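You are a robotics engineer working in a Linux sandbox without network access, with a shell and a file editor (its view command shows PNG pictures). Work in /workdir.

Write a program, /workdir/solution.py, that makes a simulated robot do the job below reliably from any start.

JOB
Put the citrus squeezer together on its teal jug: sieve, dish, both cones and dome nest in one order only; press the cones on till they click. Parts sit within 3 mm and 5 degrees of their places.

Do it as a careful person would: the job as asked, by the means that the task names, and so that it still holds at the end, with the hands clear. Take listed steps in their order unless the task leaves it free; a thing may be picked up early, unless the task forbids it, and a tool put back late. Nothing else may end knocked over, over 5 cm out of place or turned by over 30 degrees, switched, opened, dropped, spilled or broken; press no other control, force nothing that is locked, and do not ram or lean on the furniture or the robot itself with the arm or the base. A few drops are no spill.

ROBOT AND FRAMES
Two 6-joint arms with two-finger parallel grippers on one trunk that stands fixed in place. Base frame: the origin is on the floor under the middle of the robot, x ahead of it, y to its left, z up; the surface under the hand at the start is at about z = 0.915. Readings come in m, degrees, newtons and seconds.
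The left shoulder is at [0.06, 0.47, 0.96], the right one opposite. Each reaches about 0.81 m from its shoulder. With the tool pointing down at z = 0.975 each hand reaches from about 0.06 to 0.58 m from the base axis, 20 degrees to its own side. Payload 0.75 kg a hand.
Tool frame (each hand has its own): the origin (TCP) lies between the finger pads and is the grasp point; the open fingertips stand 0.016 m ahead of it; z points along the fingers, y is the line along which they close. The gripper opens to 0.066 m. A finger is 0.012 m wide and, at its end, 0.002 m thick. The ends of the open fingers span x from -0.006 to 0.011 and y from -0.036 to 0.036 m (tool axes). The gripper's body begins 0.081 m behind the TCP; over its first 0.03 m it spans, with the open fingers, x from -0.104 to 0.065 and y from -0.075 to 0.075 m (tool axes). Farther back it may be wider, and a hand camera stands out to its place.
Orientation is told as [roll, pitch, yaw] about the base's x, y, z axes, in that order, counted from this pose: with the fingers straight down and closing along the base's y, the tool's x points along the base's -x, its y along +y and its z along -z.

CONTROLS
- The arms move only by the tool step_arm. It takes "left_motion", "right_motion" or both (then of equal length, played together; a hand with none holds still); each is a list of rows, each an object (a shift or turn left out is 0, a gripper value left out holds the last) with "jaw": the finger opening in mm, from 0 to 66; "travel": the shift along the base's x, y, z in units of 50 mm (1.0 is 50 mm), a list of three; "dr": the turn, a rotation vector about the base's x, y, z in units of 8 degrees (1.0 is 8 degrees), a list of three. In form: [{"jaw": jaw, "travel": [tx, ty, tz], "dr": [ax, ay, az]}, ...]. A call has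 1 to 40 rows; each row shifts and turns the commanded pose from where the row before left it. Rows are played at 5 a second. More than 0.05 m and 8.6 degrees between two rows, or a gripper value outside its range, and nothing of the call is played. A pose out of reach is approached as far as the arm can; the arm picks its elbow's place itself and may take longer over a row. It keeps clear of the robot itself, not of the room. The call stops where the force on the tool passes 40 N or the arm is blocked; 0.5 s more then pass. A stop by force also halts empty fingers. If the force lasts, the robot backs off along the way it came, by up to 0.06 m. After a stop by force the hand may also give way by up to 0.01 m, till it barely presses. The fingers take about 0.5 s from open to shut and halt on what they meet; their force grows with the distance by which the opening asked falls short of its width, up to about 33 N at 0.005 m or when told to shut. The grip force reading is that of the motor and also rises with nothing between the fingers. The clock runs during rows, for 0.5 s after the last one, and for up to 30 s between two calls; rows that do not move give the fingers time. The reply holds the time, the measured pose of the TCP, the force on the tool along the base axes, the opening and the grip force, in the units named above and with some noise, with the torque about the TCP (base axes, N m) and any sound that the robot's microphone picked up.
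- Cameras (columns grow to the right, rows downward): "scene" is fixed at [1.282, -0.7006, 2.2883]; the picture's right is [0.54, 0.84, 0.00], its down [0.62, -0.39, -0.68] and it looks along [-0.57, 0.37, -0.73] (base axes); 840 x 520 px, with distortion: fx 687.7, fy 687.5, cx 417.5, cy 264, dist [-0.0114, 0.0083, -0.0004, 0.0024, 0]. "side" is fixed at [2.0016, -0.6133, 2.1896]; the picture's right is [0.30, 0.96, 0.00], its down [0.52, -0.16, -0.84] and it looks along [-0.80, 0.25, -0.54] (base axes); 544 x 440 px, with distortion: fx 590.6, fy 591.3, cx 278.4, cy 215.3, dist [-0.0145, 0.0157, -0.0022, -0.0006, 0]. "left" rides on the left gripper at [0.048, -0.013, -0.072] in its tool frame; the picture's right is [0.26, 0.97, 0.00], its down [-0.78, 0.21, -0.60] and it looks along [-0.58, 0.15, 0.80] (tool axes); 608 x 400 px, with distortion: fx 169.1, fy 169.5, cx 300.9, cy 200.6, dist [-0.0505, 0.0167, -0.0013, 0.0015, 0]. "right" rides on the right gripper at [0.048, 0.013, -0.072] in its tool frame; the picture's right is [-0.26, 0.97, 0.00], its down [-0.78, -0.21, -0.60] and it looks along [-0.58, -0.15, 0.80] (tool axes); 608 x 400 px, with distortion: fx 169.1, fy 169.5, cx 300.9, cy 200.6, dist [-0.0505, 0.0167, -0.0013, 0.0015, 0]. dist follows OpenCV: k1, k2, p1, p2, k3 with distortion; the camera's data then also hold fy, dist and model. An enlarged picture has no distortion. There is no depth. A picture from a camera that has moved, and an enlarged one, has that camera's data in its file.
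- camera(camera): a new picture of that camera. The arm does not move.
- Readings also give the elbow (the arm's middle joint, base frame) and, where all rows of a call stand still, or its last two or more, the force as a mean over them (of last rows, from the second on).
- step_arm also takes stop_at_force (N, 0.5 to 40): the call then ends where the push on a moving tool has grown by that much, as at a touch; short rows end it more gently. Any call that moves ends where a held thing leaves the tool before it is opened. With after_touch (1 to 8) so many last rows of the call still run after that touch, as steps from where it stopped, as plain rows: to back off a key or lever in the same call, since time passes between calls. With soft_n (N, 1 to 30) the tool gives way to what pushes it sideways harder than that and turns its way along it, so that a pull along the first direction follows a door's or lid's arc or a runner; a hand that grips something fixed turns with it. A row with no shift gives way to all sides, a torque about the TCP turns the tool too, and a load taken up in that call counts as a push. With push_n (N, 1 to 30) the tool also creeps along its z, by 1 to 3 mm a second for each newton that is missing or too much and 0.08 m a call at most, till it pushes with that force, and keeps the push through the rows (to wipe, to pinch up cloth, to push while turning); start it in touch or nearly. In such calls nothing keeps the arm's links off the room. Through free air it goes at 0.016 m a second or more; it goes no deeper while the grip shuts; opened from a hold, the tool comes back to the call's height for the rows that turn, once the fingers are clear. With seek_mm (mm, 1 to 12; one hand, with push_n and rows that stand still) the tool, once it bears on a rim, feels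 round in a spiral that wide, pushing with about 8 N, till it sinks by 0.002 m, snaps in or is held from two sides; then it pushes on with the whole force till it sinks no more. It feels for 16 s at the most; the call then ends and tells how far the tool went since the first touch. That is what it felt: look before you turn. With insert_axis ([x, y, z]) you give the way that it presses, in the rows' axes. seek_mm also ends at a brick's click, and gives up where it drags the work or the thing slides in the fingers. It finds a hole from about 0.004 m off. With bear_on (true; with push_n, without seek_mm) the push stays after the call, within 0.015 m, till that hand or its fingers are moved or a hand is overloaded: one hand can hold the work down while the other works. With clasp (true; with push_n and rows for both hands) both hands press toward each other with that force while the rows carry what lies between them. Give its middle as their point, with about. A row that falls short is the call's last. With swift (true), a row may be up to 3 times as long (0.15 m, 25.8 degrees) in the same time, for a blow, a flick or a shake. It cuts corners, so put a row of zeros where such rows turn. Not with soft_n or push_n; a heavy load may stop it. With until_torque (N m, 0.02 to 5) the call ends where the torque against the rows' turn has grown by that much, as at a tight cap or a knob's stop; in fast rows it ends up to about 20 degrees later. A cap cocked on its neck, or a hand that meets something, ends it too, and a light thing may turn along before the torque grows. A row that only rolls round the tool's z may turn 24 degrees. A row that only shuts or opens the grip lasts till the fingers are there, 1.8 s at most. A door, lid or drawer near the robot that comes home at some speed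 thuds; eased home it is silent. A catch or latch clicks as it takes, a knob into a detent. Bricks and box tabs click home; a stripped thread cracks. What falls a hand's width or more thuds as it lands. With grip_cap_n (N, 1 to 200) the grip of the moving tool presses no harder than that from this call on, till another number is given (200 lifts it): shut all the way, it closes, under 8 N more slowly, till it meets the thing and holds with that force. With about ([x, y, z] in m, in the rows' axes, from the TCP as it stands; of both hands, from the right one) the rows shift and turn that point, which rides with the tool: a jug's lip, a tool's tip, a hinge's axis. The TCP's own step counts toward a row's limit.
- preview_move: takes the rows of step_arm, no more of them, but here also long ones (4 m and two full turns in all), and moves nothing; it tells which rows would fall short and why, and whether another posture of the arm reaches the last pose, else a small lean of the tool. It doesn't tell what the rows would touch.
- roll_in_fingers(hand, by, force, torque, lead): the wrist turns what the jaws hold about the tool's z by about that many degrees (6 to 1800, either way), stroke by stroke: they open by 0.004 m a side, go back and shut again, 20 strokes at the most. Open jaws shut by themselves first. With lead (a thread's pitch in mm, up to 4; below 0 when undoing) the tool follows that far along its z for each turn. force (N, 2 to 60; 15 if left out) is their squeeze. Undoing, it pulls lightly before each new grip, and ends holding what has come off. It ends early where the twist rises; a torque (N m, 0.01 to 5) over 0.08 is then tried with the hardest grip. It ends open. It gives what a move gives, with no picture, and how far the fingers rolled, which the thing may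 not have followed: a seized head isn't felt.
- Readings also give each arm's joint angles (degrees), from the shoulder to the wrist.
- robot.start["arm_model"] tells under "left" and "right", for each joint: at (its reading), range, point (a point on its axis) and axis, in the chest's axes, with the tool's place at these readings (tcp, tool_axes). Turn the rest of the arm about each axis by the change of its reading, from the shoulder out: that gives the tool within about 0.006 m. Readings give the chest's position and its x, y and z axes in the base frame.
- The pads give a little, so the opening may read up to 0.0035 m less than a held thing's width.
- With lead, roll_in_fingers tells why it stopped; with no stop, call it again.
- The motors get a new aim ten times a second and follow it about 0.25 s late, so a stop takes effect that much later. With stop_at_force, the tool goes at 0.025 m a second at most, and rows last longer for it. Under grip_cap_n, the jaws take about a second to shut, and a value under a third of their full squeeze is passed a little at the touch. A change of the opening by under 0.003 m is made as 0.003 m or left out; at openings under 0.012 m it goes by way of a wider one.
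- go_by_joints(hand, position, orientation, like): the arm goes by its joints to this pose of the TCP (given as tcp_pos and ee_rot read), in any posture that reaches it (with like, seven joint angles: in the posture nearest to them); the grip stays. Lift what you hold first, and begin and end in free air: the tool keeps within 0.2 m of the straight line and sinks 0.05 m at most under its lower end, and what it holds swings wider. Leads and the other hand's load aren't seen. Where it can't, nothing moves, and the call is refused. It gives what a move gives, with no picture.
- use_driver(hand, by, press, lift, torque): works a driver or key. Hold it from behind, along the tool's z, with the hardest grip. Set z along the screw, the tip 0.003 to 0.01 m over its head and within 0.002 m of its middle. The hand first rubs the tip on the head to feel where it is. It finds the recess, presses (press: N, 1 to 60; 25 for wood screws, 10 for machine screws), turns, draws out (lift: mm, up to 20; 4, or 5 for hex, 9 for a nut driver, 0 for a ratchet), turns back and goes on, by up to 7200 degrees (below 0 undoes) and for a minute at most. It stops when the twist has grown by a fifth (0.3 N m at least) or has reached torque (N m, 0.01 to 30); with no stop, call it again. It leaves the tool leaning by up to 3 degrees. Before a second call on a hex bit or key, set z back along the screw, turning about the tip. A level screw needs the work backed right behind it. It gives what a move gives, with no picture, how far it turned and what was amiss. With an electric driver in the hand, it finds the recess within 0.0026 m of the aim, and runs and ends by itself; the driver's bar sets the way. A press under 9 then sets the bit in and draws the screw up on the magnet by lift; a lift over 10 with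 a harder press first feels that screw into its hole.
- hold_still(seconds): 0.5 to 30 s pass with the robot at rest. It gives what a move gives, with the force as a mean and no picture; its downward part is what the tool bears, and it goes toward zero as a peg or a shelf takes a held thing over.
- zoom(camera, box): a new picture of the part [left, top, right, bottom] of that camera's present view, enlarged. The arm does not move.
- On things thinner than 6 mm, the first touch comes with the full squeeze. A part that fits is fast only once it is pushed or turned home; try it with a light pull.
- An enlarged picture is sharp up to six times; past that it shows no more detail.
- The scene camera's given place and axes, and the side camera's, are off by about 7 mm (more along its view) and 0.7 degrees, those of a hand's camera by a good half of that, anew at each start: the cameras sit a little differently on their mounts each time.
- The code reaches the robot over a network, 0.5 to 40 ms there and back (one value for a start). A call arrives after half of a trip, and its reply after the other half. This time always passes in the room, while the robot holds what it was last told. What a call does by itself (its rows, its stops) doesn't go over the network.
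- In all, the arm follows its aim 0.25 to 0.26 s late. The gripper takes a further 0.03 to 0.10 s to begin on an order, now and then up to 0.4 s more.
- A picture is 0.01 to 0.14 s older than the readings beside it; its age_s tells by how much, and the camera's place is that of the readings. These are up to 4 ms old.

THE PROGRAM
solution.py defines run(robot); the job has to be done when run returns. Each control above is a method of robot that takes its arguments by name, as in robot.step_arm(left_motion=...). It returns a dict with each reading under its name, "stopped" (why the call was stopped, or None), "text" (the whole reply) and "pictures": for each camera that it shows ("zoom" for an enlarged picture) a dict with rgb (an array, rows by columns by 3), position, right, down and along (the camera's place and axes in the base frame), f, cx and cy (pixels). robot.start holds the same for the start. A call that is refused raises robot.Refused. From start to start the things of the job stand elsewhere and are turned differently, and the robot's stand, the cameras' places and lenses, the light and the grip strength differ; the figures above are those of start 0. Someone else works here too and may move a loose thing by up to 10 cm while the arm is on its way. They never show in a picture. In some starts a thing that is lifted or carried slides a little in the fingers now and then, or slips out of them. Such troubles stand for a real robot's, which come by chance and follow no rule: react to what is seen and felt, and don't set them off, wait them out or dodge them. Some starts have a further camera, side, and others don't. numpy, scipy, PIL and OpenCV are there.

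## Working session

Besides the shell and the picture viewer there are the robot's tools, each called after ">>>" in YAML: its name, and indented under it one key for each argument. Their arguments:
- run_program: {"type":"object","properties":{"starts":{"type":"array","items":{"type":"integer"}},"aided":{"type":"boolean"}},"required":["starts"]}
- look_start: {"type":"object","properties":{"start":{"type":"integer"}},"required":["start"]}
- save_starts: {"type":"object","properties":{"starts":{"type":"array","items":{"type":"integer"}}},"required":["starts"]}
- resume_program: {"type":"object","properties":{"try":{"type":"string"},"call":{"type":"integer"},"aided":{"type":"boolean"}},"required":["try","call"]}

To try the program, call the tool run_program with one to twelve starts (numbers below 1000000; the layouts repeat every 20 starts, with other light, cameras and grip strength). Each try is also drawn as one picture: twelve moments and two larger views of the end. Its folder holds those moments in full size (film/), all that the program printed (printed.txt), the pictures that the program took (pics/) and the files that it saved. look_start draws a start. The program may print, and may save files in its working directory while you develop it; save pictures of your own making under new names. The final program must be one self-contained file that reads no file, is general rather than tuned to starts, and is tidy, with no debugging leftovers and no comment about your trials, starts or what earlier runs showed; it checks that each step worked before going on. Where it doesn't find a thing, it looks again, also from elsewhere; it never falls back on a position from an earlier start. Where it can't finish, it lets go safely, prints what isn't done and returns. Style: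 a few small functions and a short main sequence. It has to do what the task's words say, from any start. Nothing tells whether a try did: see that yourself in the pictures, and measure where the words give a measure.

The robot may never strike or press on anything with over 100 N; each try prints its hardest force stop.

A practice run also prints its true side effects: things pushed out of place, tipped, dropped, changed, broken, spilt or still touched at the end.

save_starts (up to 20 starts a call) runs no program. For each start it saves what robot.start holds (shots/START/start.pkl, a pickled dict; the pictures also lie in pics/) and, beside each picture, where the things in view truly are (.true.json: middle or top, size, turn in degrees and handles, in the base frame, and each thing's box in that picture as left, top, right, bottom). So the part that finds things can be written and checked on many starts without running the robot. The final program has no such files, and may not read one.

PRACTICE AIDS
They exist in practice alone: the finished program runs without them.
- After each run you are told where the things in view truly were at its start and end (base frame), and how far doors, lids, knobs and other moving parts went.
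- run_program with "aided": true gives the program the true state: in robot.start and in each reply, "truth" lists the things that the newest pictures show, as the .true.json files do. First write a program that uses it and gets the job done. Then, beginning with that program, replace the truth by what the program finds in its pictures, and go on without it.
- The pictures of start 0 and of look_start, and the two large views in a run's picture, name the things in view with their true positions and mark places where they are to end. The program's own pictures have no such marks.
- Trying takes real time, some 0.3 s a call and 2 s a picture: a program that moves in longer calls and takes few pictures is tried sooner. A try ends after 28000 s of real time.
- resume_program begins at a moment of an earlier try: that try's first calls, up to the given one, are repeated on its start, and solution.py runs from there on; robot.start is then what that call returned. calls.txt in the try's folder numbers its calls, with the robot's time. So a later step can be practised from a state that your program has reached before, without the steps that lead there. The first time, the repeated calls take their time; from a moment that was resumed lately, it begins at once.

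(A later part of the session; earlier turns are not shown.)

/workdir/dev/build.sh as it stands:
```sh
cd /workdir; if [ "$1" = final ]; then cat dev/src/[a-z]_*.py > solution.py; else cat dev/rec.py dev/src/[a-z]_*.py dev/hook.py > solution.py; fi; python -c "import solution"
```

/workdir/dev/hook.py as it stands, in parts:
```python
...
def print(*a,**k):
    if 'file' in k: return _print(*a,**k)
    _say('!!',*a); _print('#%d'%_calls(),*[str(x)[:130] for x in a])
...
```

>>> run_program:
  starts: [110,111,112,113,114,115,116,117,118,119]

```text
start 110: the program ran to its end; ended at 310 s after 354 calls; force stops 0; side effects: none; picture: runs/027_start110/film.png
truly, at the start (base frame, m): teal squeezer jug middle [0.369, -0.155, 0.938], turned -75.0 degrees; white pulp sieve middle [0.486, -0.226, 0.925], turned 161.0 degrees; orange pip dish middle [0.465, 0.103, 0.929], turned 149.0 degrees; clear dome middle [0.331, 0.001, 0.946], turned -69.0 degrees; green lime cone middle [0.464, -0.112, 0.932], turned 165.0 degrees; yellow lemon cone middle [0.518, -0.023, 0.94], turned -22.0 degrees; lemon middle [0.671, -0.22, 0.98], turned -48.0 degrees; lemon middle [0.678, -0.277, 0.955], turned -73.0 degrees; juicer reamer middle [0.667, -0.027, 0.978], turned -100.0 degrees; lemon bowl middle [0.682, -0.276, 0.957], turned -77.0 degrees; juicer bowl middle [0.666, -0.027, 0.938], turned -100.0 degrees; lemon middle [0.695, -0.33, 0.978], turned -80.0 degrees; shot glass middle [0.665, 0.2, 0.953], turned -70.0 degrees
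truly, at the end (base frame, m): teal squeezer jug middle [0.369, -0.155, 0.938], turned -75.0 degrees; white pulp sieve middle [0.37, -0.154, 0.964], turned -180.0 degrees; orange pip dish middle [0.37, -0.154, 0.982], turned 105.0 degrees; clear dome middle [0.37, -0.154, 1.013], turned -69.0 degrees; green lime cone middle [0.37, -0.154, 0.991], turned 109.0 degrees; yellow lemon cone middle [0.37, -0.154, 0.999], turned -21.0 degrees; measuring cup middle [0.661, 0.478, 0.958], turned 68.0 degrees; lemon flesh middle [0.633, -0.648, 0.958], slid to 0.0 (shut 0.0, open 0.02); lemon half middle [0.633, -0.648, 0.94], turned -90.0 degrees
truly, parts that move: lemon flesh slides from 0 (shut) to 20 (open) mm: 0 at the start, 0 to 0 on the way, 0 at the end

start 111: the program ran to its end; ended at 399 s after 414 calls; force stops 0; side effects: none; picture: runs/027_start111/film.png
truly, at the start (base frame, m): teal squeezer jug middle [0.479, -0.183, 0.938], turned -37.0 degrees; white pulp sieve middle [0.463, -0.319, 0.925], turned 8.0 degrees; orange pip dish middle [0.496, 0.113, 0.929], turned -124.0 degrees; clear dome middle [0.359, -0.164, 0.946], turned 33.0 degrees; green lime cone middle [0.47, -0.054, 0.932], turned -4.0 degrees; yellow lemon cone middle [0.349, -0.277, 0.94], turned -85.0 degrees; lemon middle [0.671, -0.22, 0.98], turned -48.0 degrees; lemon middle [0.678, -0.277, 0.955], turned -73.0 degrees; lemon bowl middle [0.682, -0.276, 0.957], turned -77.0 degrees; shot glass middle [0.665, 0.2, 0.953], turned -70.0 degrees; juicer reamer middle [0.667, -0.027, 0.978], turned -100.0 degrees
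truly, at the end (base frame, m): teal squeezer jug middle [0.479, -0.183, 0.938], turned -37.0 degrees; white pulp sieve middle [0.479, -0.184, 0.964], turned 26.0 degrees; orange pip dish middle [0.48, -0.184, 0.982], turned -164.0 degrees; clear dome middle [0.48, -0.184, 1.013], turned 21.0 degrees; green lime cone middle [0.48, -0.184, 0.991], turned 46.0 degrees; yellow lemon cone middle [0.48, -0.184, 0.999], turned -84.0 degrees; measuring cup middle [0.661, 0.478, 0.958], turned 68.0 degrees; lemon flesh middle [0.633, -0.648, 0.958], slid to 0.0 (shut 0.0, open 0.02); lemon half middle [0.633, -0.648, 0.94], turned -90.0 degrees
truly, parts that move: lemon flesh slides from 0 (shut) to 20 (open) mm: 0 at the start, 0 to 0 on the way, 0 at the end
With the sieve: lost sight of the sieve.

start 112: the program ran to its end; ended at 323 s after 370 calls; force stops 0; side effects: none; picture: runs/027_start112/film.png
truly, at the start (base frame, m): teal squeezer jug middle [0.332, 0.098, 0.938], turned 108.0 degrees; white pulp sieve middle [0.494, -0.152, 0.925], turned 83.0 degrees; orange pip dish middle [0.441, -0.003, 0.929], turned 52.0 degrees; clear dome middle [0.494, 0.211, 0.946], turned -100.0 degrees; green lime cone middle [0.415, -0.148, 0.932], turned -147.0 degrees; yellow lemon cone middle [0.424, 0.313, 0.94], turned 77.0 degrees; juicer reamer middle [0.667, 0.173, 0.978], turned -100.0 degrees; lemon middle [0.671, -0.02, 0.98], turned -48.0 degrees; juicer bowl middle [0.666, 0.173, 0.938], turned -100.0 degrees
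truly, at the end (base frame, m): teal squeezer jug middle [0.332, 0.097, 0.938], turned 108.0 degrees; white pulp sieve middle [0.331, 0.097, 0.964], turned 125.0 degrees; orange pip dish middle [0.33, 0.097, 0.982], turned 65.0 degrees; clear dome middle [0.33, 0.097, 1.013], turned -124.0 degrees; green lime cone middle [0.33, 0.097, 0.991], turned -128.0 degrees; yellow lemon cone middle [0.33, 0.097, 0.999], turned 46.0 degrees; lemon flesh middle [0.633, -0.448, 0.958], slid to 0.0 (shut 0.0, open 0.02); lemon half middle [0.633, -0.448, 0.94], turned -90.0 degrees; shot glass middle [0.66, 0.471, 0.953], turned -70.0 degrees; lemon plate middle [0.65, -0.495, 0.925], turned -90.0 degrees; shot glass middle [0.665, 0.4, 0.953], turned -70.0 degrees
truly, parts that move: lemon flesh slides from 0 (shut) to 20 (open) mm: 0 at the start, 0 to 0 on the way, 0 at the end
With the sieve: lost sight of the sieve.

start 113: the program ran to its end; ended at 374 s after 409 calls; force stops 0; side effects: none; picture: runs/027_start113/film.png
truly, at the start (base frame, m): teal squeezer jug middle [0.435, -0.048, 0.938], turned -61.0 degrees; white pulp sieve middle [0.509, -0.184, 0.925], turned -86.0 degrees; orange pip dish middle [0.451, 0.153, 0.929], turned 109.0 degrees; clear dome middle [0.311, 0.097, 0.946], turned -137.0 degrees; green lime cone middle [0.399, -0.195, 0.932], turned 158.0 degrees; yellow lemon cone middle [0.529, 0.049, 0.94], turned 178.0 degrees; juicer reamer middle [0.667, 0.073, 0.978], turned -100.0 degrees; lemon middle [0.671, -0.119, 0.98], turned -48.0 degrees; juicer bowl middle [0.666, 0.073, 0.938], turned -100.0 degrees
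truly, at the end (base frame, m): teal squeezer jug middle [0.436, -0.048, 0.938], turned -60.0 degrees; white pulp sieve middle [0.436, -0.048, 0.964], turned -74.0 degrees; orange pip dish middle [0.436, -0.047, 0.982], turned 96.0 degrees; clear dome middle [0.436, -0.047, 1.013], turned -159.0 degrees; green lime cone middle [0.436, -0.047, 0.991], turned 154.0 degrees; yellow lemon cone middle [0.436, -0.047, 0.999], turned 168.0 degrees; lemon flesh middle [0.633, -0.548, 0.958], slid to 0.0 (shut 0.0, open 0.02); lemon half middle [0.633, -0.548, 0.94], turned -90.0 degrees; measuring cup middle [0.661, 0.578, 0.958], turned 68.0 degrees; shot glass middle [0.66, 0.371, 0.953], turned -70.0 degrees; lemon plate middle [0.65, -0.595, 0.925], turned -90.0 degrees
truly, parts that move: lemon flesh slides from 0 (shut) to 20 (open) mm: 0 at the start, 0 to 0 on the way, 0 at the end
With the dome: stopped in row 1 (right hand): the held thing left the tool; the commanded pose is now the measured one.

start 114: the program ran to its end; ended at 295 s after 324 calls; force stops 0; side effects: none; picture: runs/027_start114/film.png
truly, at the start (base frame, m): teal squeezer jug middle [0.377, 0.247, 0.938], turned 18.0 degrees; white pulp sieve middle [0.473, -0.002, 0.925], turned -133.0 degrees; orange pip dish middle [0.512, 0.256, 0.929], turned -137.0 degrees; clear dome middle [0.338, 0.125, 0.946], turned -138.0 degrees; green lime cone middle [0.386, -0.058, 0.932], turned 176.0 degrees; yellow lemon cone middle [0.396, -0.125, 0.94], turned 164.0 degrees; lemon flesh middle [0.633, -0.448, 0.958], slid to 0.0 (shut 0.0, open 0.02); lemon half middle [0.633, -0.448, 0.94], turned -90.0 degrees; lemon plate middle [0.65, -0.495, 0.925], turned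 -90.0 degrees
truly, at the end (base frame, m): teal squeezer jug middle [0.378, 0.247, 0.938], turned 19.0 degrees; white pulp sieve middle [0.377, 0.246, 0.964], turned -115.0 degrees; orange pip dish middle [0.377, 0.246, 0.982], turned -142.0 degrees; clear dome middle [0.376, 0.247, 1.013], turned -136.0 degrees; green lime cone middle [0.377, 0.246, 0.991], turned -168.0 degrees; yellow lemon cone middle [0.377, 0.246, 0.999], turned -173.0 degrees; lemon flesh middle [0.633, -0.448, 0.958], slid to 0.0 (shut 0.0, open 0.02); lemon half middle [0.633, -0.448, 0.94], turned -90.0 degrees; shot glass middle [0.66, 0.471, 0.953], turned -70.0 degrees; shot glass middle [0.665, 0.4, 0.953], turned -70.0 degrees; lemon plate middle [0.65, -0.495, 0.925], turned -90.0 degrees
truly, parts that move: lemon flesh slides from 0 (shut) to 20 (open) mm: 0 at the start, 0 to 0 on the way, 0 at the end
With the dish: lost sight of the dish.

start 115: the program ran to its end; ended at 406 s after 438 calls; force stops 0; side effects: none; picture: runs/027_start115/film.png
truly, at the start (base frame, m): teal squeezer jug middle [0.426, -0.188, 0.938], turned -172.0 degrees; white pulp sieve middle [0.314, -0.171, 0.925], turned 47.0 degrees; orange pip dish middle [0.418, 0.185, 0.929], turned -92.0 degrees; clear dome middle [0.427, 0.004, 0.946], turned 120.0 degrees; green lime cone middle [0.301, 0.176, 0.932], turned 122.0 degrees; yellow lemon cone middle [0.392, 0.311, 0.94], turned 118.0 degrees; juicer reamer middle [0.667, 0.123, 0.978], turned -100.0 degrees; lemon middle [0.671, -0.07, 0.98], turned -48.0 degrees; juicer bowl middle [0.666, 0.123, 0.938], turned -100.0 degrees
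truly, at the end (base frame, m): teal squeezer jug middle [0.428, -0.187, 0.938], turned -171.0 degrees; white pulp sieve middle [0.429, -0.187, 0.964], turned 33.0 degrees; orange pip dish middle [0.429, -0.186, 0.982], turned -129.0 degrees; clear dome middle [0.43, -0.186, 1.013], turned 102.0 degrees; green lime cone middle [0.429, -0.186, 0.991], turned 96.0 degrees; yellow lemon cone middle [0.429, -0.186, 0.999], turned 155.0 degrees; lemon flesh middle [0.633, -0.498, 0.958], slid to 0.0 (shut 0.0, open 0.02); lemon half middle [0.633, -0.498, 0.94], turned -90.0 degrees; shot glass middle [0.66, 0.421, 0.953], turned -70.0 degrees; lemon plate middle [0.65, -0.545, 0.925], turned -90.0 degrees; measuring cup middle [0.661, 0.628, 0.958], turned 68.0 degrees; shot glass middle [0.665, 0.35, 0.953], turned -70.0 degrees
truly, parts that move: lemon flesh slides from 0 (shut) to 20 (open) mm: 0 at the start, 0 to 0 on the way, 0 at the end

start 116: the program ran to its end; ended at 271 s after 295 calls; force stops 0; side effects: none; picture: runs/027_start116/film.png
truly, at the start (base frame, m): teal squeezer jug middle [0.486, -0.028, 0.938], turned -178.0 degrees; white pulp sieve middle [0.489, -0.149, 0.925], turned 121.0 degrees; orange pip dish middle [0.407, 0.22, 0.929], turned -81.0 degrees; clear dome middle [0.333, -0.084, 0.946], turned 133.0 degrees; green lime cone middle [0.363, -0.183, 0.932], turned 99.0 degrees; yellow lemon cone middle [0.378, 0.096, 0.94], turned -161.0 degrees; lemon middle [0.671, -0.119, 0.98], turned -48.0 degrees; juicer reamer middle [0.667, 0.073, 0.978], turned -100.0 degrees; juicer bowl middle [0.666, 0.073, 0.938], turned -100.0 degrees
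truly, at the end (base frame, m): teal squeezer jug middle [0.486, -0.027, 0.938], turned -178.0 degrees; white pulp sieve middle [0.485, -0.027, 0.964], turned 135.0 degrees; orange pip dish middle [0.485, -0.026, 0.982], turned -93.0 degrees; clear dome middle [0.485, -0.027, 1.013], turned 124.0 degrees; green lime cone middle [0.485, -0.026, 0.991], turned 88.0 degrees; yellow lemon cone middle [0.485, -0.026, 0.999], turned -176.0 degrees; lemon flesh middle [0.633, -0.548, 0.958], slid to 0.0 (shut 0.0, open 0.02); lemon half middle [0.633, -0.548, 0.94], turned -90.0 degrees; measuring cup middle [0.661, 0.578, 0.958], turned 68.0 degrees; shot glass middle [0.66, 0.371, 0.953], turned -70.0 degrees; lemon plate middle [0.65, -0.595, 0.925], turned -90.0 degrees
truly, parts that move: lemon flesh slides from 0 (shut) to 20 (open) mm: 0 at the start, 0 to 0 on the way, 0 at the end

start 117: the program ran to its end; ended at 306 s after 330 calls; force stops 0; side effects: none; picture: runs/027_start117/film.png
truly, at the start (base frame, m): teal squeezer jug middle [0.432, 0.09, 0.938], turned -110.0 degrees; white pulp sieve middle [0.483, -0.077, 0.925], turned -105.0 degrees; orange pip dish middle [0.329, 0.036, 0.929], turned -180.0 degrees; clear dome middle [0.393, -0.268, 0.946], turned 116.0 degrees; green lime cone middle [0.441, -0.153, 0.932], turned -97.0 degrees; yellow lemon cone middle [0.354, 0.218, 0.94], turned -116.0 degrees; lemon middle [0.671, -0.119, 0.98], turned -48.0 degrees; juicer reamer middle [0.667, 0.073, 0.978], turned -100.0 degrees; lemon middle [0.678, -0.177, 0.955], turned -73.0 degrees; juicer bowl middle [0.666, 0.073, 0.938], turned -100.0 degrees; lemon bowl middle [0.682, -0.176, 0.957], turned -77.0 degrees
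truly, at the end (base frame, m): teal squeezer jug middle [0.433, 0.091, 0.938], turned -111.0 degrees; white pulp sieve middle [0.433, 0.09, 0.964], turned -84.0 degrees; orange pip dish middle [0.434, 0.09, 0.982], turned -168.0 degrees; clear dome middle [0.434, 0.091, 1.013], turned 140.0 degrees; green lime cone middle [0.434, 0.09, 0.991], turned -15.0 degrees; yellow lemon cone middle [0.434, 0.09, 0.999], turned -121.0 degrees; lemon flesh middle [0.633, -0.548, 0.958], slid to 0.0 (shut 0.0, open 0.02); lemon half middle [0.633, -0.548, 0.94], turned -90.0 degrees; measuring cup middle [0.661, 0.578, 0.958], turned 68.0 degrees; shot glass middle [0.66, 0.371, 0.953], turned -70.0 degrees; lemon plate middle [0.65, -0.595, 0.925], turned -90.0 degrees
truly, parts that move: lemon flesh slides from 0 (shut) to 20 (open) mm: 0 at the start, 0 to 0 on the way, 0 at the end

start 118: the program ran to its end; ended at 309 s after 339 calls; force stops 0; side effects: none; picture: runs/027_start118/film.png
truly, at the start (base frame, m): teal squeezer jug middle [0.43, -0.075, 0.938], turned 79.0 degrees; white pulp sieve middle [0.375, -0.213, 0.925], turned 66.0 degrees; orange pip dish middle [0.471, 0.133, 0.929], turned -75.0 degrees; clear dome middle [0.316, 0.133, 0.946], turned 156.0 degrees; green lime cone middle [0.486, -0.248, 0.932], turned 56.0 degrees; yellow lemon cone middle [0.494, 0.017, 0.94], turned -115.0 degrees; measuring cup middle [0.661, 0.578, 0.958], turned 68.0 degrees; shot glass middle [0.66, 0.371, 0.953], turned -70.0 degrees; shot glass middle [0.665, 0.3, 0.953], turned -70.0 degrees; lemon middle [0.671, -0.119, 0.98], turned -48.0 degrees; lemon middle [0.678, -0.177, 0.955], turned -73.0 degrees; lemon middle [0.695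, -0.23, 0.978], turned -80.0 degrees; lemon bowl middle [0.682, -0.176, 0.957], turned -77.0 degrees
truly, at the end (base frame, m): teal squeezer jug middle [0.433, -0.074, 0.938], turned 77.0 degrees; white pulp sieve middle [0.433, -0.073, 0.964], turned 70.0 degrees; orange pip dish middle [0.433, -0.073, 0.982], turned -66.0 degrees; clear dome middle [0.432, -0.072, 1.013], turned 135.0 degrees; green lime cone middle [0.433, -0.073, 0.991], turned 74.0 degrees; yellow lemon cone middle [0.433, -0.073, 0.999], turned -109.0 degrees; lemon flesh middle [0.633, -0.548, 0.958], slid to 0.0 (shut 0.0, open 0.02); lemon half middle [0.633, -0.548, 0.94], turned -90.0 degrees; measuring cup middle [0.661, 0.578, 0.958], turned 68.0 degrees; shot glass middle [0.66, 0.371, 0.953], turned -70.0 degrees; lemon plate middle [0.65, -0.595, 0.925], turned -90.0 degrees
truly, parts that move: lemon flesh slides from 0 (shut) to 20 (open) mm: 0 at the start, 0 to 0 on the way, 0 at the end

start 119: the program ran to its end; ended at 379 s after 435 calls; force stops 0; side effects: none; picture: runs/027_start119/film.png
truly, at the start (base frame, m): teal squeezer jug middle [0.409, -0.028, 0.938], turned 122.0 degrees; white pulp sieve middle [0.435, -0.166, 0.925], turned -94.0 degrees; orange pip dish middle [0.51, 0.052, 0.929], turned 86.0 degrees; clear dome middle [0.304, -0.028, 0.946], turned -78.0 degrees; green lime cone middle [0.495, -0.288, 0.932], turned -16.0 degrees; yellow lemon cone middle [0.419, 0.14, 0.94], turned 71.0 degrees; measuring cup middle [0.661, 0.578, 0.958], turned 68.0 degrees; shot glass middle [0.66, 0.371, 0.953], turned -70.0 degrees; lemon middle [0.671, -0.12, 0.98], turned -48.0 degrees
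truly, at the end (base frame, m): teal squeezer jug middle [0.41, -0.028, 0.938], turned 121.0 degrees; white pulp sieve middle [0.411, -0.027, 0.964], turned -84.0 degrees; orange pip dish middle [0.411, -0.025, 0.986], turned 76.0 degrees; clear dome middle [0.411, -0.03, 1.017], turned -88.0 degrees; green lime cone middle [0.411, -0.027, 0.995], turned 17.0 degrees; yellow lemon cone middle [0.411, -0.028, 1.003], turned 57.0 degrees; lemon flesh middle [0.633, -0.548, 0.958], slid to 0.0 (shut 0.0, open 0.02); lemon half middle [0.633, -0.548, 0.94], turned -90.0 degrees; measuring cup middle [0.661, 0.578, 0.958], turned 68.0 degrees; shot glass middle [0.66, 0.371, 0.953], turned -70.0 degrees; lemon plate middle [0.65, -0.595, 0.925], turned -90.0 degrees
truly, parts that move: lemon flesh slides from 0 (shut) to 20 (open) mm: 0 at the start, 0 to 0 on the way, 0 at the end
With the lemon cone: lost sight of the lemon cone.
With the lemon cone: lost sight of the lemon cone.
```

View /workdir/runs/027_start119/film.png

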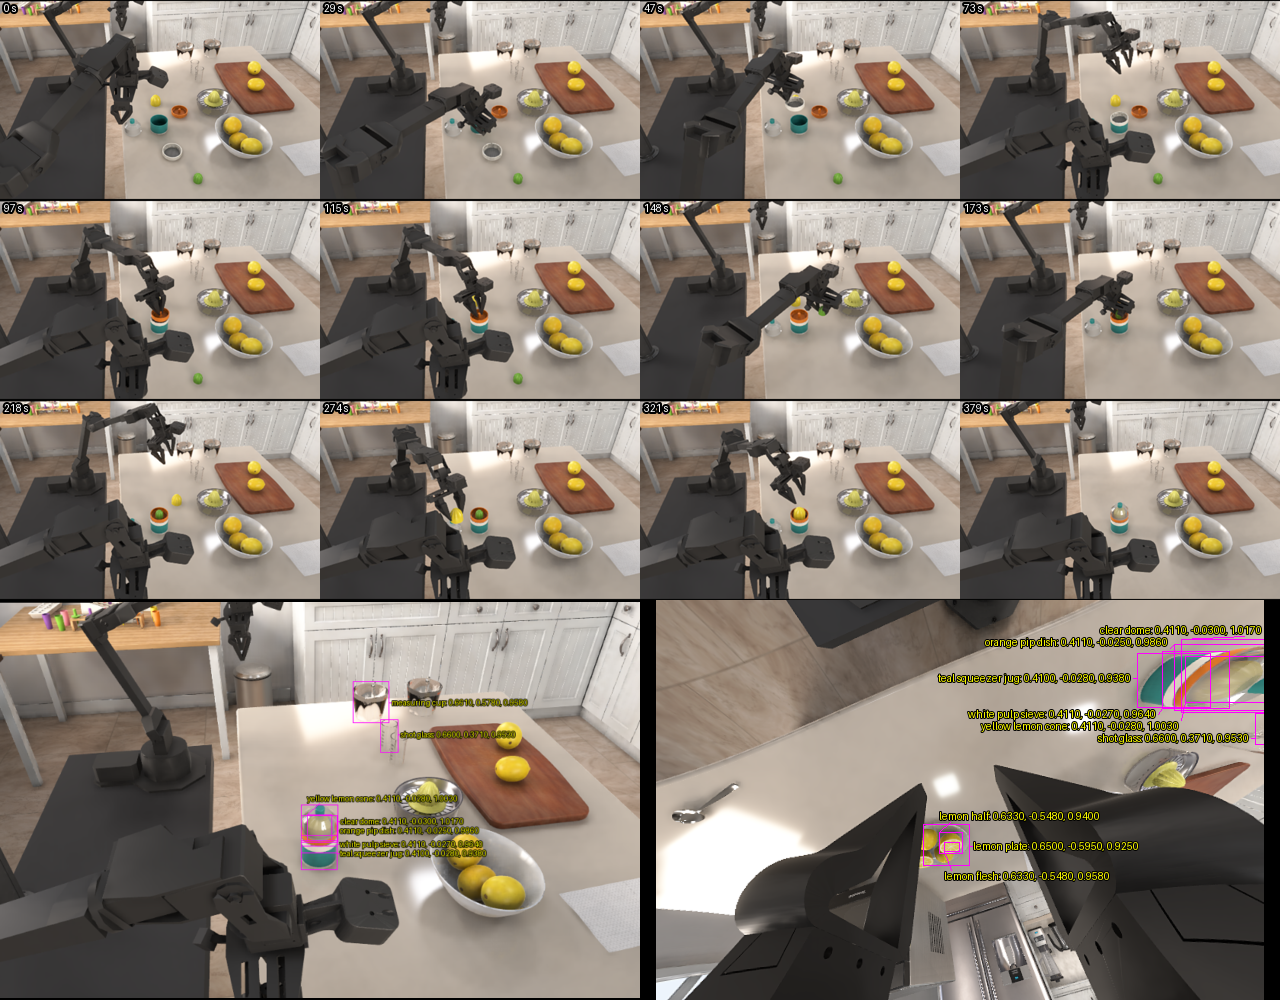

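```bash
cd /workdir && ls runs/027_start119/pics | grep png | tr '\n' ' '; echo; cat dev/hook.py; cat dev/rec.py; cat dev/mont.py
```

```text
000_left.png 000_right.png 000_scene.png 000_side.png 004_zoom.png 005_zoom.png 006_zoom.png 007_zoom.png 008_zoom.png 009_zoom.png 011_zoom.png 012_zoom.png 013_zoom.png 014_zoom.png 018_zoom.png 019_zoom.png 020_zoom.png 021_zoom.png 022_zoom.png 023_zoom.png 026_zoom.png 027_zoom.png 028_zoom.png 030_zoom.png 031_zoom.png 036_zoom.png 040_zoom.png 045_zoom.png 048_zoom.png 054_zoom.png 057_zoom.png 058_zoom.png 059_zoom.png 062_zoom.png 064_zoom.png 072_zoom.png 075_zoom.png 079_zoom.png 082_zoom.png 087_zoom.png 088_zoom.png 089_zoom.png 090_zoom.png 095_zoom.png 099_zoom.png 102_zoom.png 105_zoom.png 110_zoom.png 114_zoom.png 115_zoom.png 116_zoom.png 118_zoom.png 120_zoom.png 131_zoom.png 133_zoom.png 141_zoom.png 148_zoom.png 152_zoom.png 157_zoom.png 158_zoom.png 159_zoom.png 160_zoom.png 161_zoom.png 162_zoom.png 163_zoom.png 168_zoom.png 170_zoom.png 174_zoom.png 177_zoom.png 187_zoom.png 191_zoom.png 192_zoom.png 193_zoom.png 194_zoom.png 196_zoom.png 198_zoom.png 205_zoom.png 214_zoom.png 222_zoom.png 233_zoom.png 253_zoom.png 254_zoom.png 258_zoom.png 260_zoom.png 264_zoom.png 268_zoom.png 269_zoom.png 271_zoom.png 273_zoom.png 274_zoom.png 277_zoom.png 278_zoom.png 279_zoom.png 280_zoom.png 281_zoom.png 284_zoom.png 287_zoom.png 291_zoom.png 293_zoom.png 298_zoom.png 299_zoom.png 300_zoom.png 301_zoom.png 302_zoom.png 304_zoom.png 305_zoom.png 306_zoom.png 307_zoom.png 309_zoom.png 310_zoom.png 311_zoom.png 315_zoom.png 316_zoom.png 317_zoom.png 318_zoom.png 321_zoom.png 322_zoom.png 323_zoom.png 324_zoom.png 328_zoom.png 330_zoom.png 336_zoom.png 339_zoom.png 343_zoom.png 347_zoom.png 348_zoom.png 349_zoom.png 351_zoom.png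 353_zoom.png 362_zoom.png 371_zoom.png 377_zoom.png 383_zoom.png 393_zoom.png 416_zoom.png 417_zoom.png 420_zoom.png 424_zoom.png 428_zoom.png 431_zoom.png 437_zoom.png 440_zoom.png 441_zoom.png 442_zoom.png 444_zoom.png 448_zoom.png 450_zoom.png 452_zoom.png 461_zoom.png 463_zoom.png 467_zoom.png 470_zoom.png 
# ---- development hooks
np.set_printoptions(precision=1, suppress=True, linewidth=200)
_run, _fit, _R, _V = run, fit, None, {}
_N={'teal squeezer jug':'jug','white pulp sieve':'sieve','orange pip dish':'dish','clear dome':'dome','green lime cone':'lime cone','yellow lemon cone':'lemon cone'}
def _truth():
    z=[r for n,k,r in _R.log if n=='zoom'][-1]
    return {_N[t['name']]:t for t in z.get('truth',[]) if t['name'] in _N}
def _calls(): return sum(n not in('note','start') for n,_,_ in _R.log)
def _true(part, ring):
    t=_truth()
    if part.name not in t or ring.name not in t: return 'true ?'
    d=np.array(t[part.name]['centre'])-t[ring.name]['centre']; d[2]-=(part.shape.height-t[ring.name]['size'][2])/2+part.seat-ring.seat
    return 'true %s %s'%(d*1000,[t[p.name].get('tilt') for p in(part,ring)])
def _say(*b): print('#%d'%_calls(),*b,file=_F); _F.flush()
_print=print
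def print(*a,**k):
    if 'file' in k: return _print(*a,**k)
    _say('!!',*a); _print('#%d'%_calls(),*[str(x)[:130] for x in a])
def _wrap(cls,name):
    def deco(g):
        f=getattr(cls,name); setattr(cls,name,lambda s,*a,**k: g(f,s,*a,**k))
    return deco
@_wrap(Job,'gauge')
def _(f,job,h,*a):
    m=f(job,h,*a); _say('  gauge',h.holds.name,m*1000,'axes',np.degrees(h.held.axis[:2]),np.degrees(job.poses[job.base].axis[:2]),_true(h.holds,job.base),h.force); return m
@_wrap(Job,'check_seated')
def _(f,job,h,part):
    try: f(job,h,part)
    finally: _say('  seated',part.name,(job.poses[part].foot-job.seat(part))*1000,np.degrees(job.poses[part].axis-job.poses[job.base].axis)[:2],_true(part,job.base))
@_wrap(Job,'pick')
def _(f,job,h,part,goal):
    _say('pick',part.name,h.side,job.plan(h,part,goal)); f(job,h,part,goal); _say(' picked',h.width,h.pose_in_hand.foot*1000,np.round(h.grasp(),1))
@_wrap(Hand,'check_hold')
def _(f,h,*a):
    old=h.held; f(h,*a); d=(h.held.at(h.holds.grip_height)-old.at(h.holds.grip_height))*1000; t=np.degrees(length(old.axis-h.held.axis))
    if length(d)>3 or t>4: print('slide',h.holds.name,d,'%.0f deg'%t)
@_wrap(Arm,'press')
def _(f,h):
    a=len(_R.log); f(h)
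    R=[r for n,k,r in _R.log[a-1:] if n=='step_arm']
    _say('  press',h.clicked,'w',h.width,'F',[round(r[h.side+'_contact_force'][2]) for r in R],'|F|max %.0f'%max(length(r[h.side+'_contact_force']) for r in R),'moved',(np.array(R[-2][h.side+'_tcp_pos'])-R[0][h.side+'_tcp_pos'])*1000)
@_wrap(Job,'free_hands')
def _(f,job):
    lost=[(h,h.holds,h.tcp.copy()) for h in job.hands if h.holds and not h.has_grip()]
    f(job)
    for h,part,tcp in lost:
        if 'truth' in _R.start:
            h.view(); t=_truth().get(part.name,{}); print('DROPPED',part.name,(tcp-TABLE*UP)*1000,t.get('centre'),t.get('tilt'))
_seek=seek
def seek(view, shape, pose, doubt, tilt, covers):
    global fit
    keep,fit=fit,_fit
    try: out=_seek(view, shape, pose, doubt, tilt, covers)
    finally: fit=keep
    return fit(view, shape, pose, doubt, 1.5*doubt, tilt, covers, None, out)
def fit(view, shape, pose, aside, depth, tilt, covers=(), grip=None, out=None):
    out=out or _fit(view, shape, pose, aside, depth, tilt, covers, grip)
    k=sum(n=='zoom' for n,_,_ in _R.log)
    name=([p.name for p in (JUG,*ORDER) if p.shape is shape]+['fingers' if isinstance(shape,Fingers) else 'dish+lime' if shape.height<.05 else 'dish+lemon'])[0]
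    img=_V.setdefault(k,view.rgb[...,::-1].astype(np.uint8).copy()); _V.pop(k-1,None)
    P,_=shape.edges(out[0],view.eye); ok=view.contains(view.project(P))
    for c in covers: ok&=~c(P,view.eye)
    if ok.sum()>=12:
        o,s,J=edge_evidence(view,shape,out[0],0,8,covers)
        for (u,v),w in zip(view.project(P[ok]),(s*np.exp(-.5*o**2)).max(1)):
            cv2.circle(img,(int(u*16),int(v*16)),16,(0,255,0) if w>.5 else (0,255,255) if w>.2 else (0,0,255),-1,cv2.LINE_AA,4)
    n=sum(kk.get('k')==k for nn,kk,_ in _R.log if nn=='note')
    cv2.putText(img,'%d %s %.2f'%(k,name,out[1]),(5,50+22*n),0,.7,(255,0,255),2)
    _R.note(kind='fit',k=k,name=name,prior=tuple(pose),pose=tuple(out[0]),match=out[1],args=(aside,depth,tilt,grip),eye=view.eye,axes=view.axes,seen=int(ok.sum()))
    _print('[%d call %d] %s %.2f'%(k,_calls(),name,out[1]),out[0].foot*1000,(out[0].foot-pose.foot)*1000,np.degrees(out[0].axis[:2]),'%g'%(depth*1000),file=_F)
    cv2.imwrite('fit_%03d.jpg'%k,img)
    return out
def run(robot):
    global _R,_F
    _R=Rec(robot); _F=open('fits.txt','w')
    try: _run(_R)
    finally:
        _F.close(); _R.save()
import pickle, time
class Rec:
    """dev-only wrapper that logs every call"""
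    def __init__(s, robot):
        s._r=robot; s.start=robot.start; s.Refused=robot.Refused; s.log=[('start',{},robot.start)]
    def __getattr__(s,name):
        f=getattr(s._r,name)
        def g(**k):
            r=f(**k); s.log.append((name,k,r)); return r
        return g
    def note(s,**k): s.log.append(('note',k,{}))
    def save(s): pickle.dump(s.log,open('log.pkl','wb'))
import sys, cv2, numpy as np
# usage: mont.py out cols width files...
out=sys.argv[1]; cols=int(sys.argv[2]); w=int(sys.argv[3]); fs=sys.argv[4:]
ims=[]
for f in fs:
    i=cv2.imread(f); h=int(i.shape[0]*w/i.shape[1]); i=cv2.resize(i,(w,h),interpolation=cv2.INTER_AREA if w<i.shape[1] else cv2.INTER_CUBIC)
    cv2.putText(i,'/'.join(f.split('/')[-3:]).replace('/pics',''),(4,14),0,0.45,(255,0,255),1); ims.append(i)
H=max(i.shape[0] for i in ims)
ims=[np.pad(i,((0,H-i.shape[0]),(0,0),(0,0))) for i in ims]
while len(ims)%cols: ims.append(np.zeros_like(ims[0]))
cv2.imwrite(out,np.vstack([np.hstack(ims[k:k+cols]) for k in range(0,len(ims),cols)]))
```

```bash
cd /workdir && P=runs/027_start119/pics; python dev/mont.py /tmp/m.png 4 400 $P/{133,141,148,152,157,198,205,214,222,233,253,353,371,393,416,470}_zoom.png
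```

```text
(no output)
```

View /tmp/m.png

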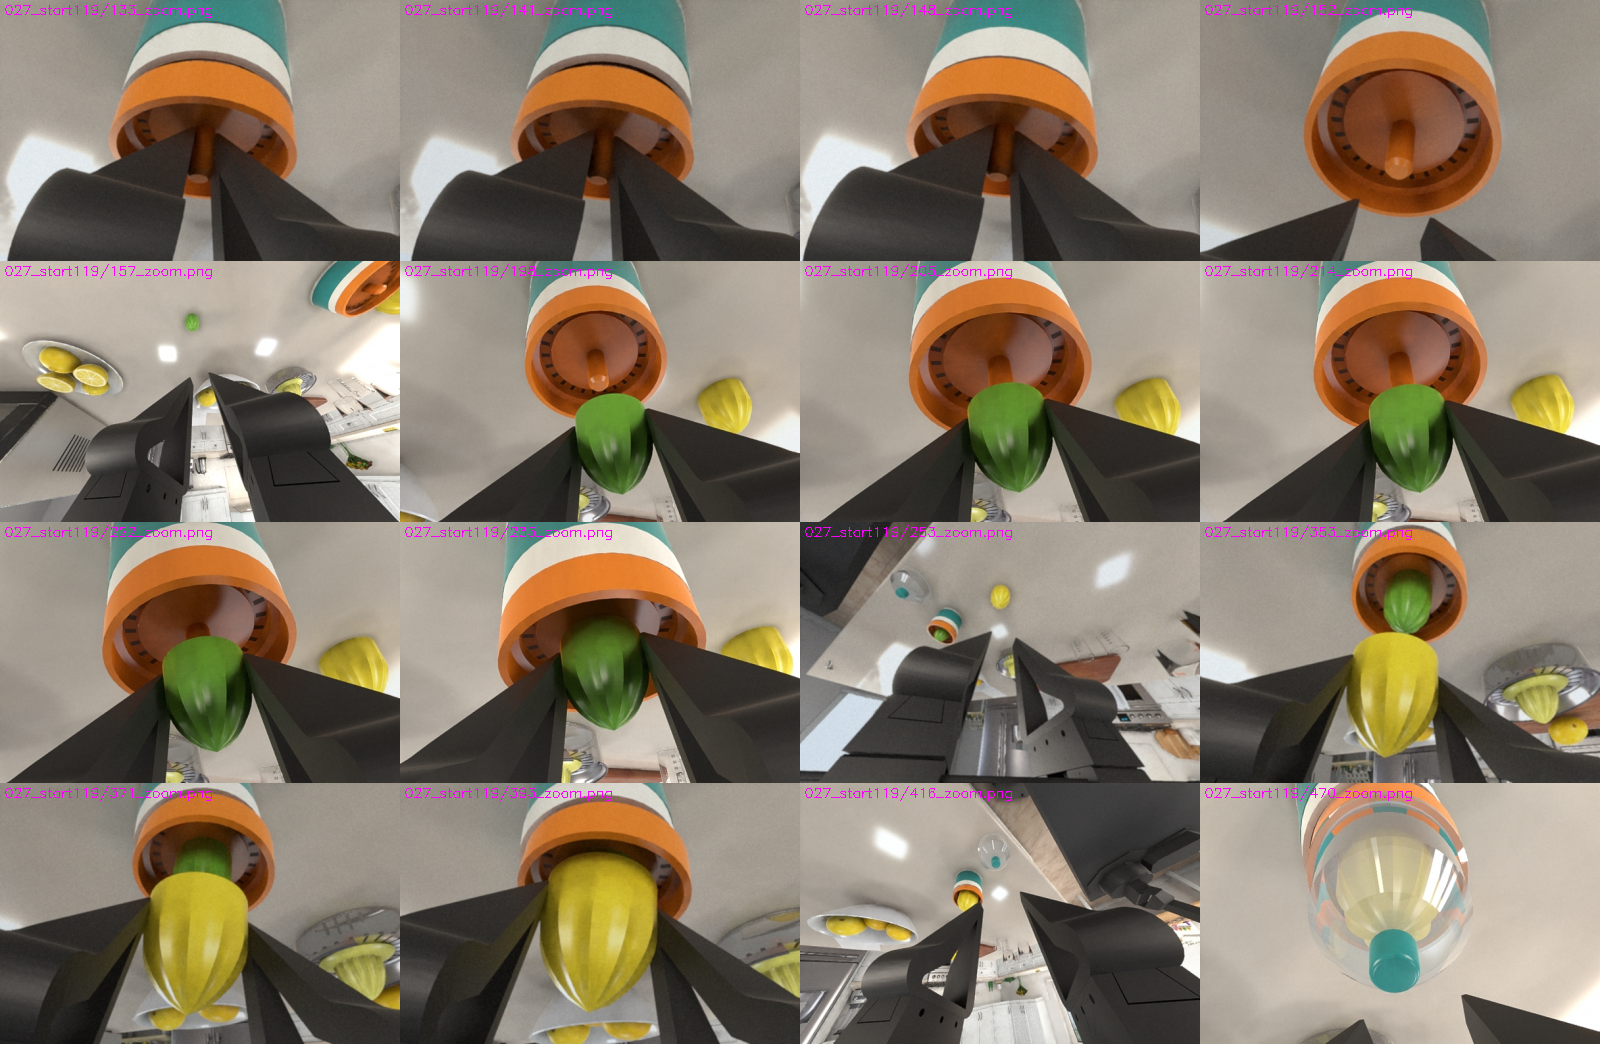

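```bash
cd /workdir && cp solution.py dev/final_026.py && sh dev/build.sh && sed -n 228,256p runs/027_start119/calls.txt | tr '\n' ';'
```

```text
228 201.0 s step_arm;229 202.5 s step_arm;230 203.2 s step_arm;231 203.2 s zoom;232 204.7 s step_arm;233 204.7 s zoom;234 205.7 s step_arm;235 206.4 s step_arm;236 206.4 s zoom;237 208.4 s step_arm;238 210.5 s step_arm;239 212.3 s step_arm;240 212.3 s zoom;241 212.6 s zoom;242 213.3 s step_arm;243 213.3 s zoom;244 216.1 s step_arm;245 216.1 s zoom;246 216.3 s zoom;247 218.2 s step_arm;248 218.2 s zoom;249 218.3 s zoom;250 218.5 s zoom;251 218.8 s zoom;252 219.1 s zoom;253 220.3 s step_arm;254 221.8 s step_arm;255 221.8 s zoom;256 223.3 s step_arm;
```

>>> run_program:
  starts: [119]
  aided: true

```text
start 119: the program ran to its end; ended at 301 s after 337 calls; force stops 0; side effects: none; picture: runs/028_start119/film.png
truly, at the start (base frame, m): teal squeezer jug middle [0.409, -0.028, 0.938], turned 122.0 degrees; white pulp sieve middle [0.435, -0.166, 0.925], turned -94.0 degrees; orange pip dish middle [0.51, 0.052, 0.929], turned 86.0 degrees; clear dome middle [0.304, -0.028, 0.946], turned -78.0 degrees; green lime cone middle [0.495, -0.288, 0.932], turned -16.0 degrees; yellow lemon cone middle [0.419, 0.14, 0.94], turned 71.0 degrees; measuring cup middle [0.661, 0.578, 0.958], turned 68.0 degrees; shot glass middle [0.66, 0.371, 0.953], turned -70.0 degrees; lemon middle [0.671, -0.12, 0.98], turned -48.0 degrees
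truly, at the end (base frame, m): teal squeezer jug middle [0.41, -0.026, 0.938], turned 121.0 degrees; white pulp sieve middle [0.411, -0.025, 0.964], turned -82.0 degrees; orange pip dish middle [0.41, -0.026, 0.982], turned 75.0 degrees; clear dome middle [0.41, -0.025, 1.013], turned -85.0 degrees; green lime cone middle [0.41, -0.026, 0.991], turned 17.0 degrees; yellow lemon cone middle [0.41, -0.026, 0.999], turned 57.0 degrees; lemon flesh middle [0.633, -0.548, 0.958], slid to 0.0 (shut 0.0, open 0.02); lemon half middle [0.633, -0.548, 0.94], turned -90.0 degrees; measuring cup middle [0.661, 0.578, 0.958], turned 68.0 degrees; shot glass middle [0.66, 0.371, 0.953], turned -70.0 degrees; lemon plate middle [0.65, -0.595, 0.925], turned -90.0 degrees
truly, parts that move: lemon flesh slides from 0 (shut) to 20 (open) mm: 0 at the start, 0 to 0 on the way, 0 at the end
#147 slide lime cone [1.3 0.5 0.8] 5 deg
```

```bash
cd /workdir && P=runs/027_start119/pics; python - <<'EOF'
import json,glob
L=[l.split() for l in open('/workdir/runs/027_start119/calls.txt')]
z=[(int(l[0]),float(l[1])) for l in L if l[3]=='zoom']
F=sorted(glob.glob('/workdir/runs/027_start119/pics/*zoom.png'))
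print(len(z),len(F))
print([(f.split('/')[-1][:3],c,t) for f,(c,t) in zip(F,z) if 215<int(f.split('/')[-1][:3])<360])
EOF
python dev/mont.py /tmp/m.png 4 400 $P/{253,258,260,264,268,269,271,273,277,284,287,291,293,298,347,349}_zoom.png
```

```text
148 148
[('222', 198, 168.2), ('233', 208, 174.9), ('253', 226, 198.7), ('254', 227, 199.0), ('258', 231, 203.2), ('260', 233, 204.7), ('264', 236, 206.4), ('268', 240, 212.3), ('269', 241, 212.6), ('271', 243, 213.3), ('273', 245, 216.1), ('274', 246, 216.3), ('277', 248, 218.2), ('278', 249, 218.3), ('279', 250, 218.5), ('280', 251, 218.8), ('281', 252, 219.1), ('284', 255, 221.8), ('287', 258, 224.0), ('291', 262, 226.4), ('293', 264, 227.7), ('298', 268, 234.1), ('299', 269, 234.2), ('300', 270, 234.4), ('301', 271, 234.6), ('302', 272, 235.0), ('304', 274, 235.8), ('305', 275, 236.0), ('306', 276, 236.2), ('307', 277, 236.3), ('309', 279, 238.9), ('310', 280, 239.1), ('311', 281, 239.3), ('315', 284, 247.3), ('316', 285, 247.4), ('317', 286, 247.4), ('318', 287, 247.6), ('321', 290, 255.3), ('322', 291, 255.4), ('323', 292, 255.6), ('324', 293, 255.9), ('328', 296, 258.6), ('330', 298, 260.3), ('336', 304, 264.1), ('339', 307, 266.0), ('343', 311, 268.9), ('347', 314, 274.1), ('348', 315, 274.2), ('349', 316, 274.4), ('351', 318, 276.2), ('353', 320, 278.5)]
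```

View /tmp/m.png

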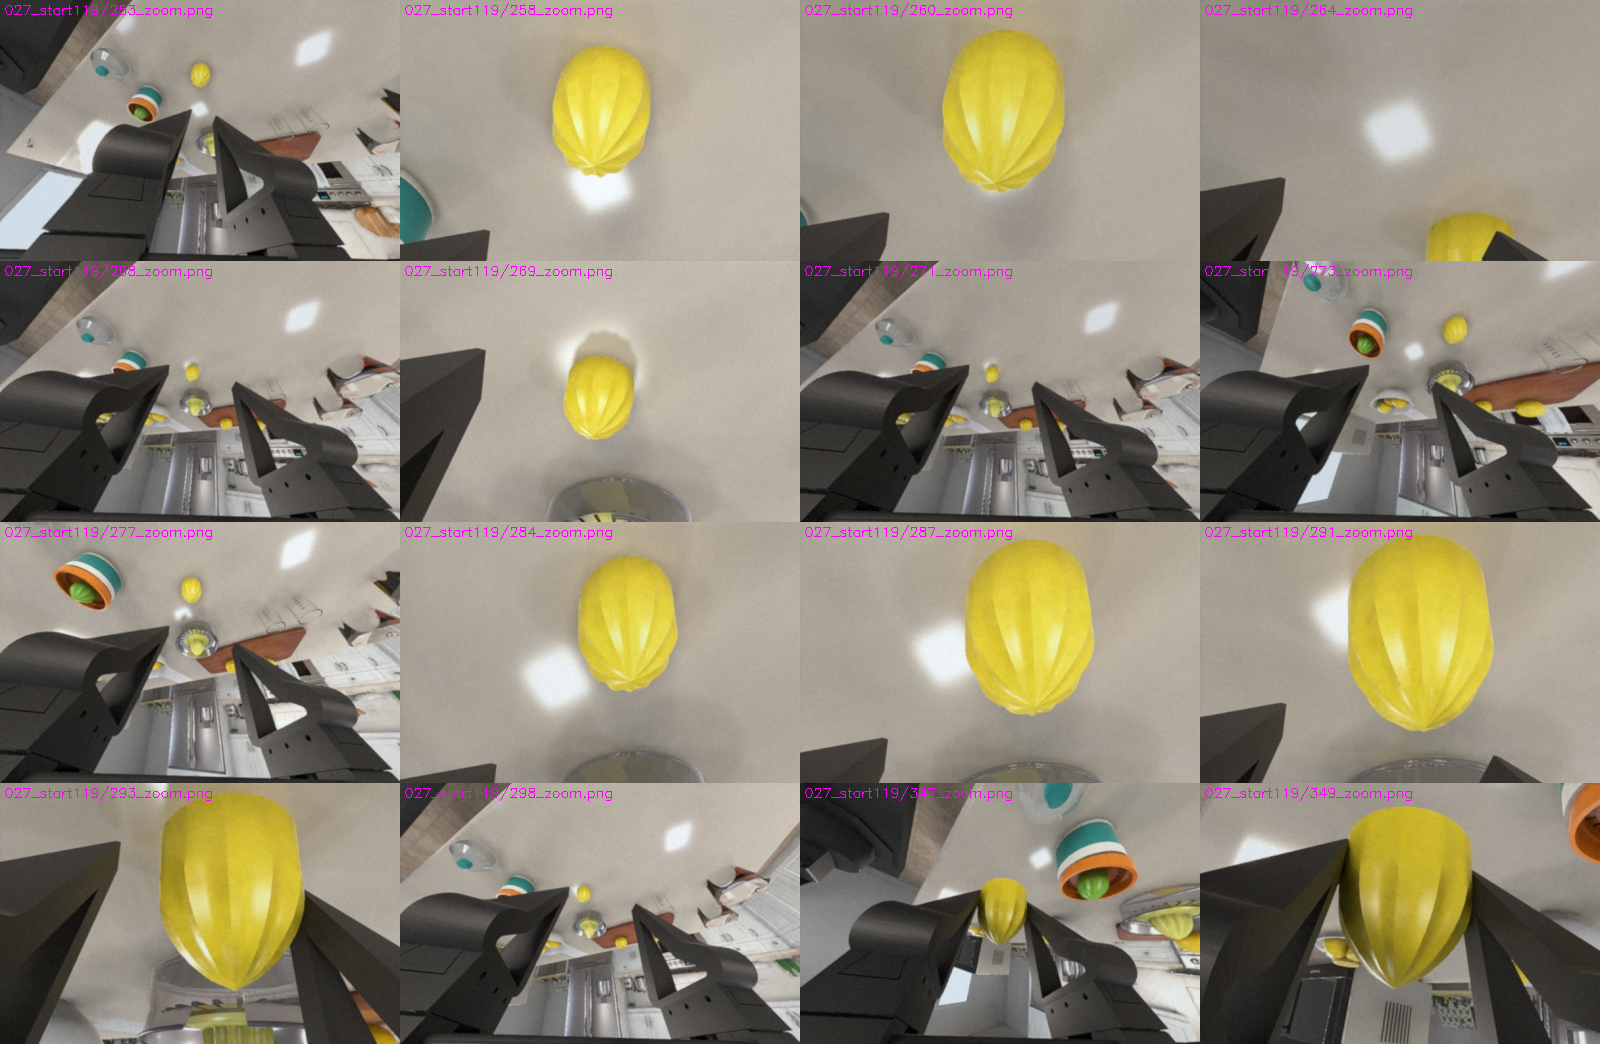

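```bash
cd /workdir && sed -n 205,227p runs/027_start119/calls.txt | tr '\n' ';'; cat > solution.py <<'EOF'
import numpy as np
def run(robot):
    s = robot.start
    print({k: s[k] for k in s if k.startswith('right') and 'elbow' not in k}, [l for l in s['text'].split('\n') if 'heard' in l])
    r = robot.zoom(camera='right', box=[200, 60, 420, 205])
    print([(t['name'].split()[-2], t['centre'], t.get('tilt')) for t in r.get('truth', []) if t['name'].split()[0] in ('teal', 'white', 'orange', 'green')])
EOF
```

```text
205 173.5 s step_arm;206 174.2 s step_arm;207 174.9 s step_arm;208 174.9 s zoom;209 176.5 s step_arm;210 177.2 s step_arm;211 177.9 s step_arm;212 178.6 s step_arm;213 179.8 s step_arm;214 180.7 s step_arm;215 181.6 s step_arm;216 182.5 s step_arm;217 183.4 s step_arm;218 184.3 s step_arm;219 185.2 s step_arm;220 186.2 s step_arm;221 187.3 s step_arm;222 188.4 s step_arm;223 189.8 s step_arm;224 194.9 s step_arm;225 198.7 s step_arm;226 198.7 s zoom;227 199.0 s zoom;
```

>>> resume_program:
  try: "027_start119"
  call: 220
  aided: true

```text
start 119: the program ran to its end; ended at 186 s after 1 calls; force stops 0; side effects: sq lime is still touched; picture: runs/029_start119/film.png
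truly, at the start (base frame, m): teal squeezer jug middle [0.409, -0.028, 0.938], turned 122.0 degrees; white pulp sieve middle [0.435, -0.166, 0.925], turned -94.0 degrees; orange pip dish middle [0.51, 0.052, 0.929], turned 86.0 degrees; clear dome middle [0.304, -0.028, 0.946], turned -78.0 degrees; green lime cone middle [0.495, -0.288, 0.932], turned -16.0 degrees; yellow lemon cone middle [0.419, 0.14, 0.94], turned 71.0 degrees; measuring cup middle [0.661, 0.578, 0.958], turned 68.0 degrees; shot glass middle [0.66, 0.371, 0.953], turned -70.0 degrees; lemon middle [0.671, -0.12, 0.98], turned -48.0 degrees
truly, at the end (base frame, m): teal squeezer jug middle [0.41, -0.027, 0.938], turned 121.0 degrees; white pulp sieve middle [0.409, -0.027, 0.964], turned -84.0 degrees; orange pip dish middle [0.41, -0.024, 0.99], turned 75.0 degrees; clear dome middle [0.304, -0.028, 0.946], turned -78.0 degrees; green lime cone middle [0.41, -0.024, 0.999], turned 16.0 degrees; yellow lemon cone middle [0.419, 0.14, 0.94], turned 71.0 degrees; lemon middle [0.671, -0.12, 0.98], turned -48.0 degrees; juicer reamer middle [0.667, 0.073, 0.978], turned -100.0 degrees; juicer bowl middle [0.666, 0.073, 0.938], turned -100.0 degrees; lemon middle [0.678, -0.177, 0.955], turned -73.0 degrees; lemon bowl middle [0.682, -0.176, 0.957], turned -77.0 degrees; lemon middle [0.695, -0.23, 0.978], turned -80.0 degrees; shot glass middle [0.665, 0.3, 0.953], turned -70.0 degrees; measuring cup middle [0.661, 0.578, 0.958], turned 68.0 degrees; shot glass middle [0.66, 0.371, 0.953], turned -70.0 degrees
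{'right_tcp_pos': [0.4071, -0.0212, 1.0134], 'right_ee_rot': [-7.0, -25.1, 56.0], 'right_contact_force': [-7.5, -11.6, -6.6], 'right_moment': [0.24, -0.22, 0.06], 'right_gripper_width': 0.0274, 'right_gripper_force': 33.0, 'right_joint angles': [54.5, 25.5, 0.0, 66.9, -7.3, 62.6, 2.0], "right joints allow a turn about the tool's z of": [170.0, -170.0]} []
[('squeezer', [0.41, -0.027, 0.938], 0), ('pulp', [0.409, -0.027, 0.964], 0), ('pip', [0.41, -0.024, 0.99], 1), ('lime', [0.41, -0.024, 0.999], 1)]
```

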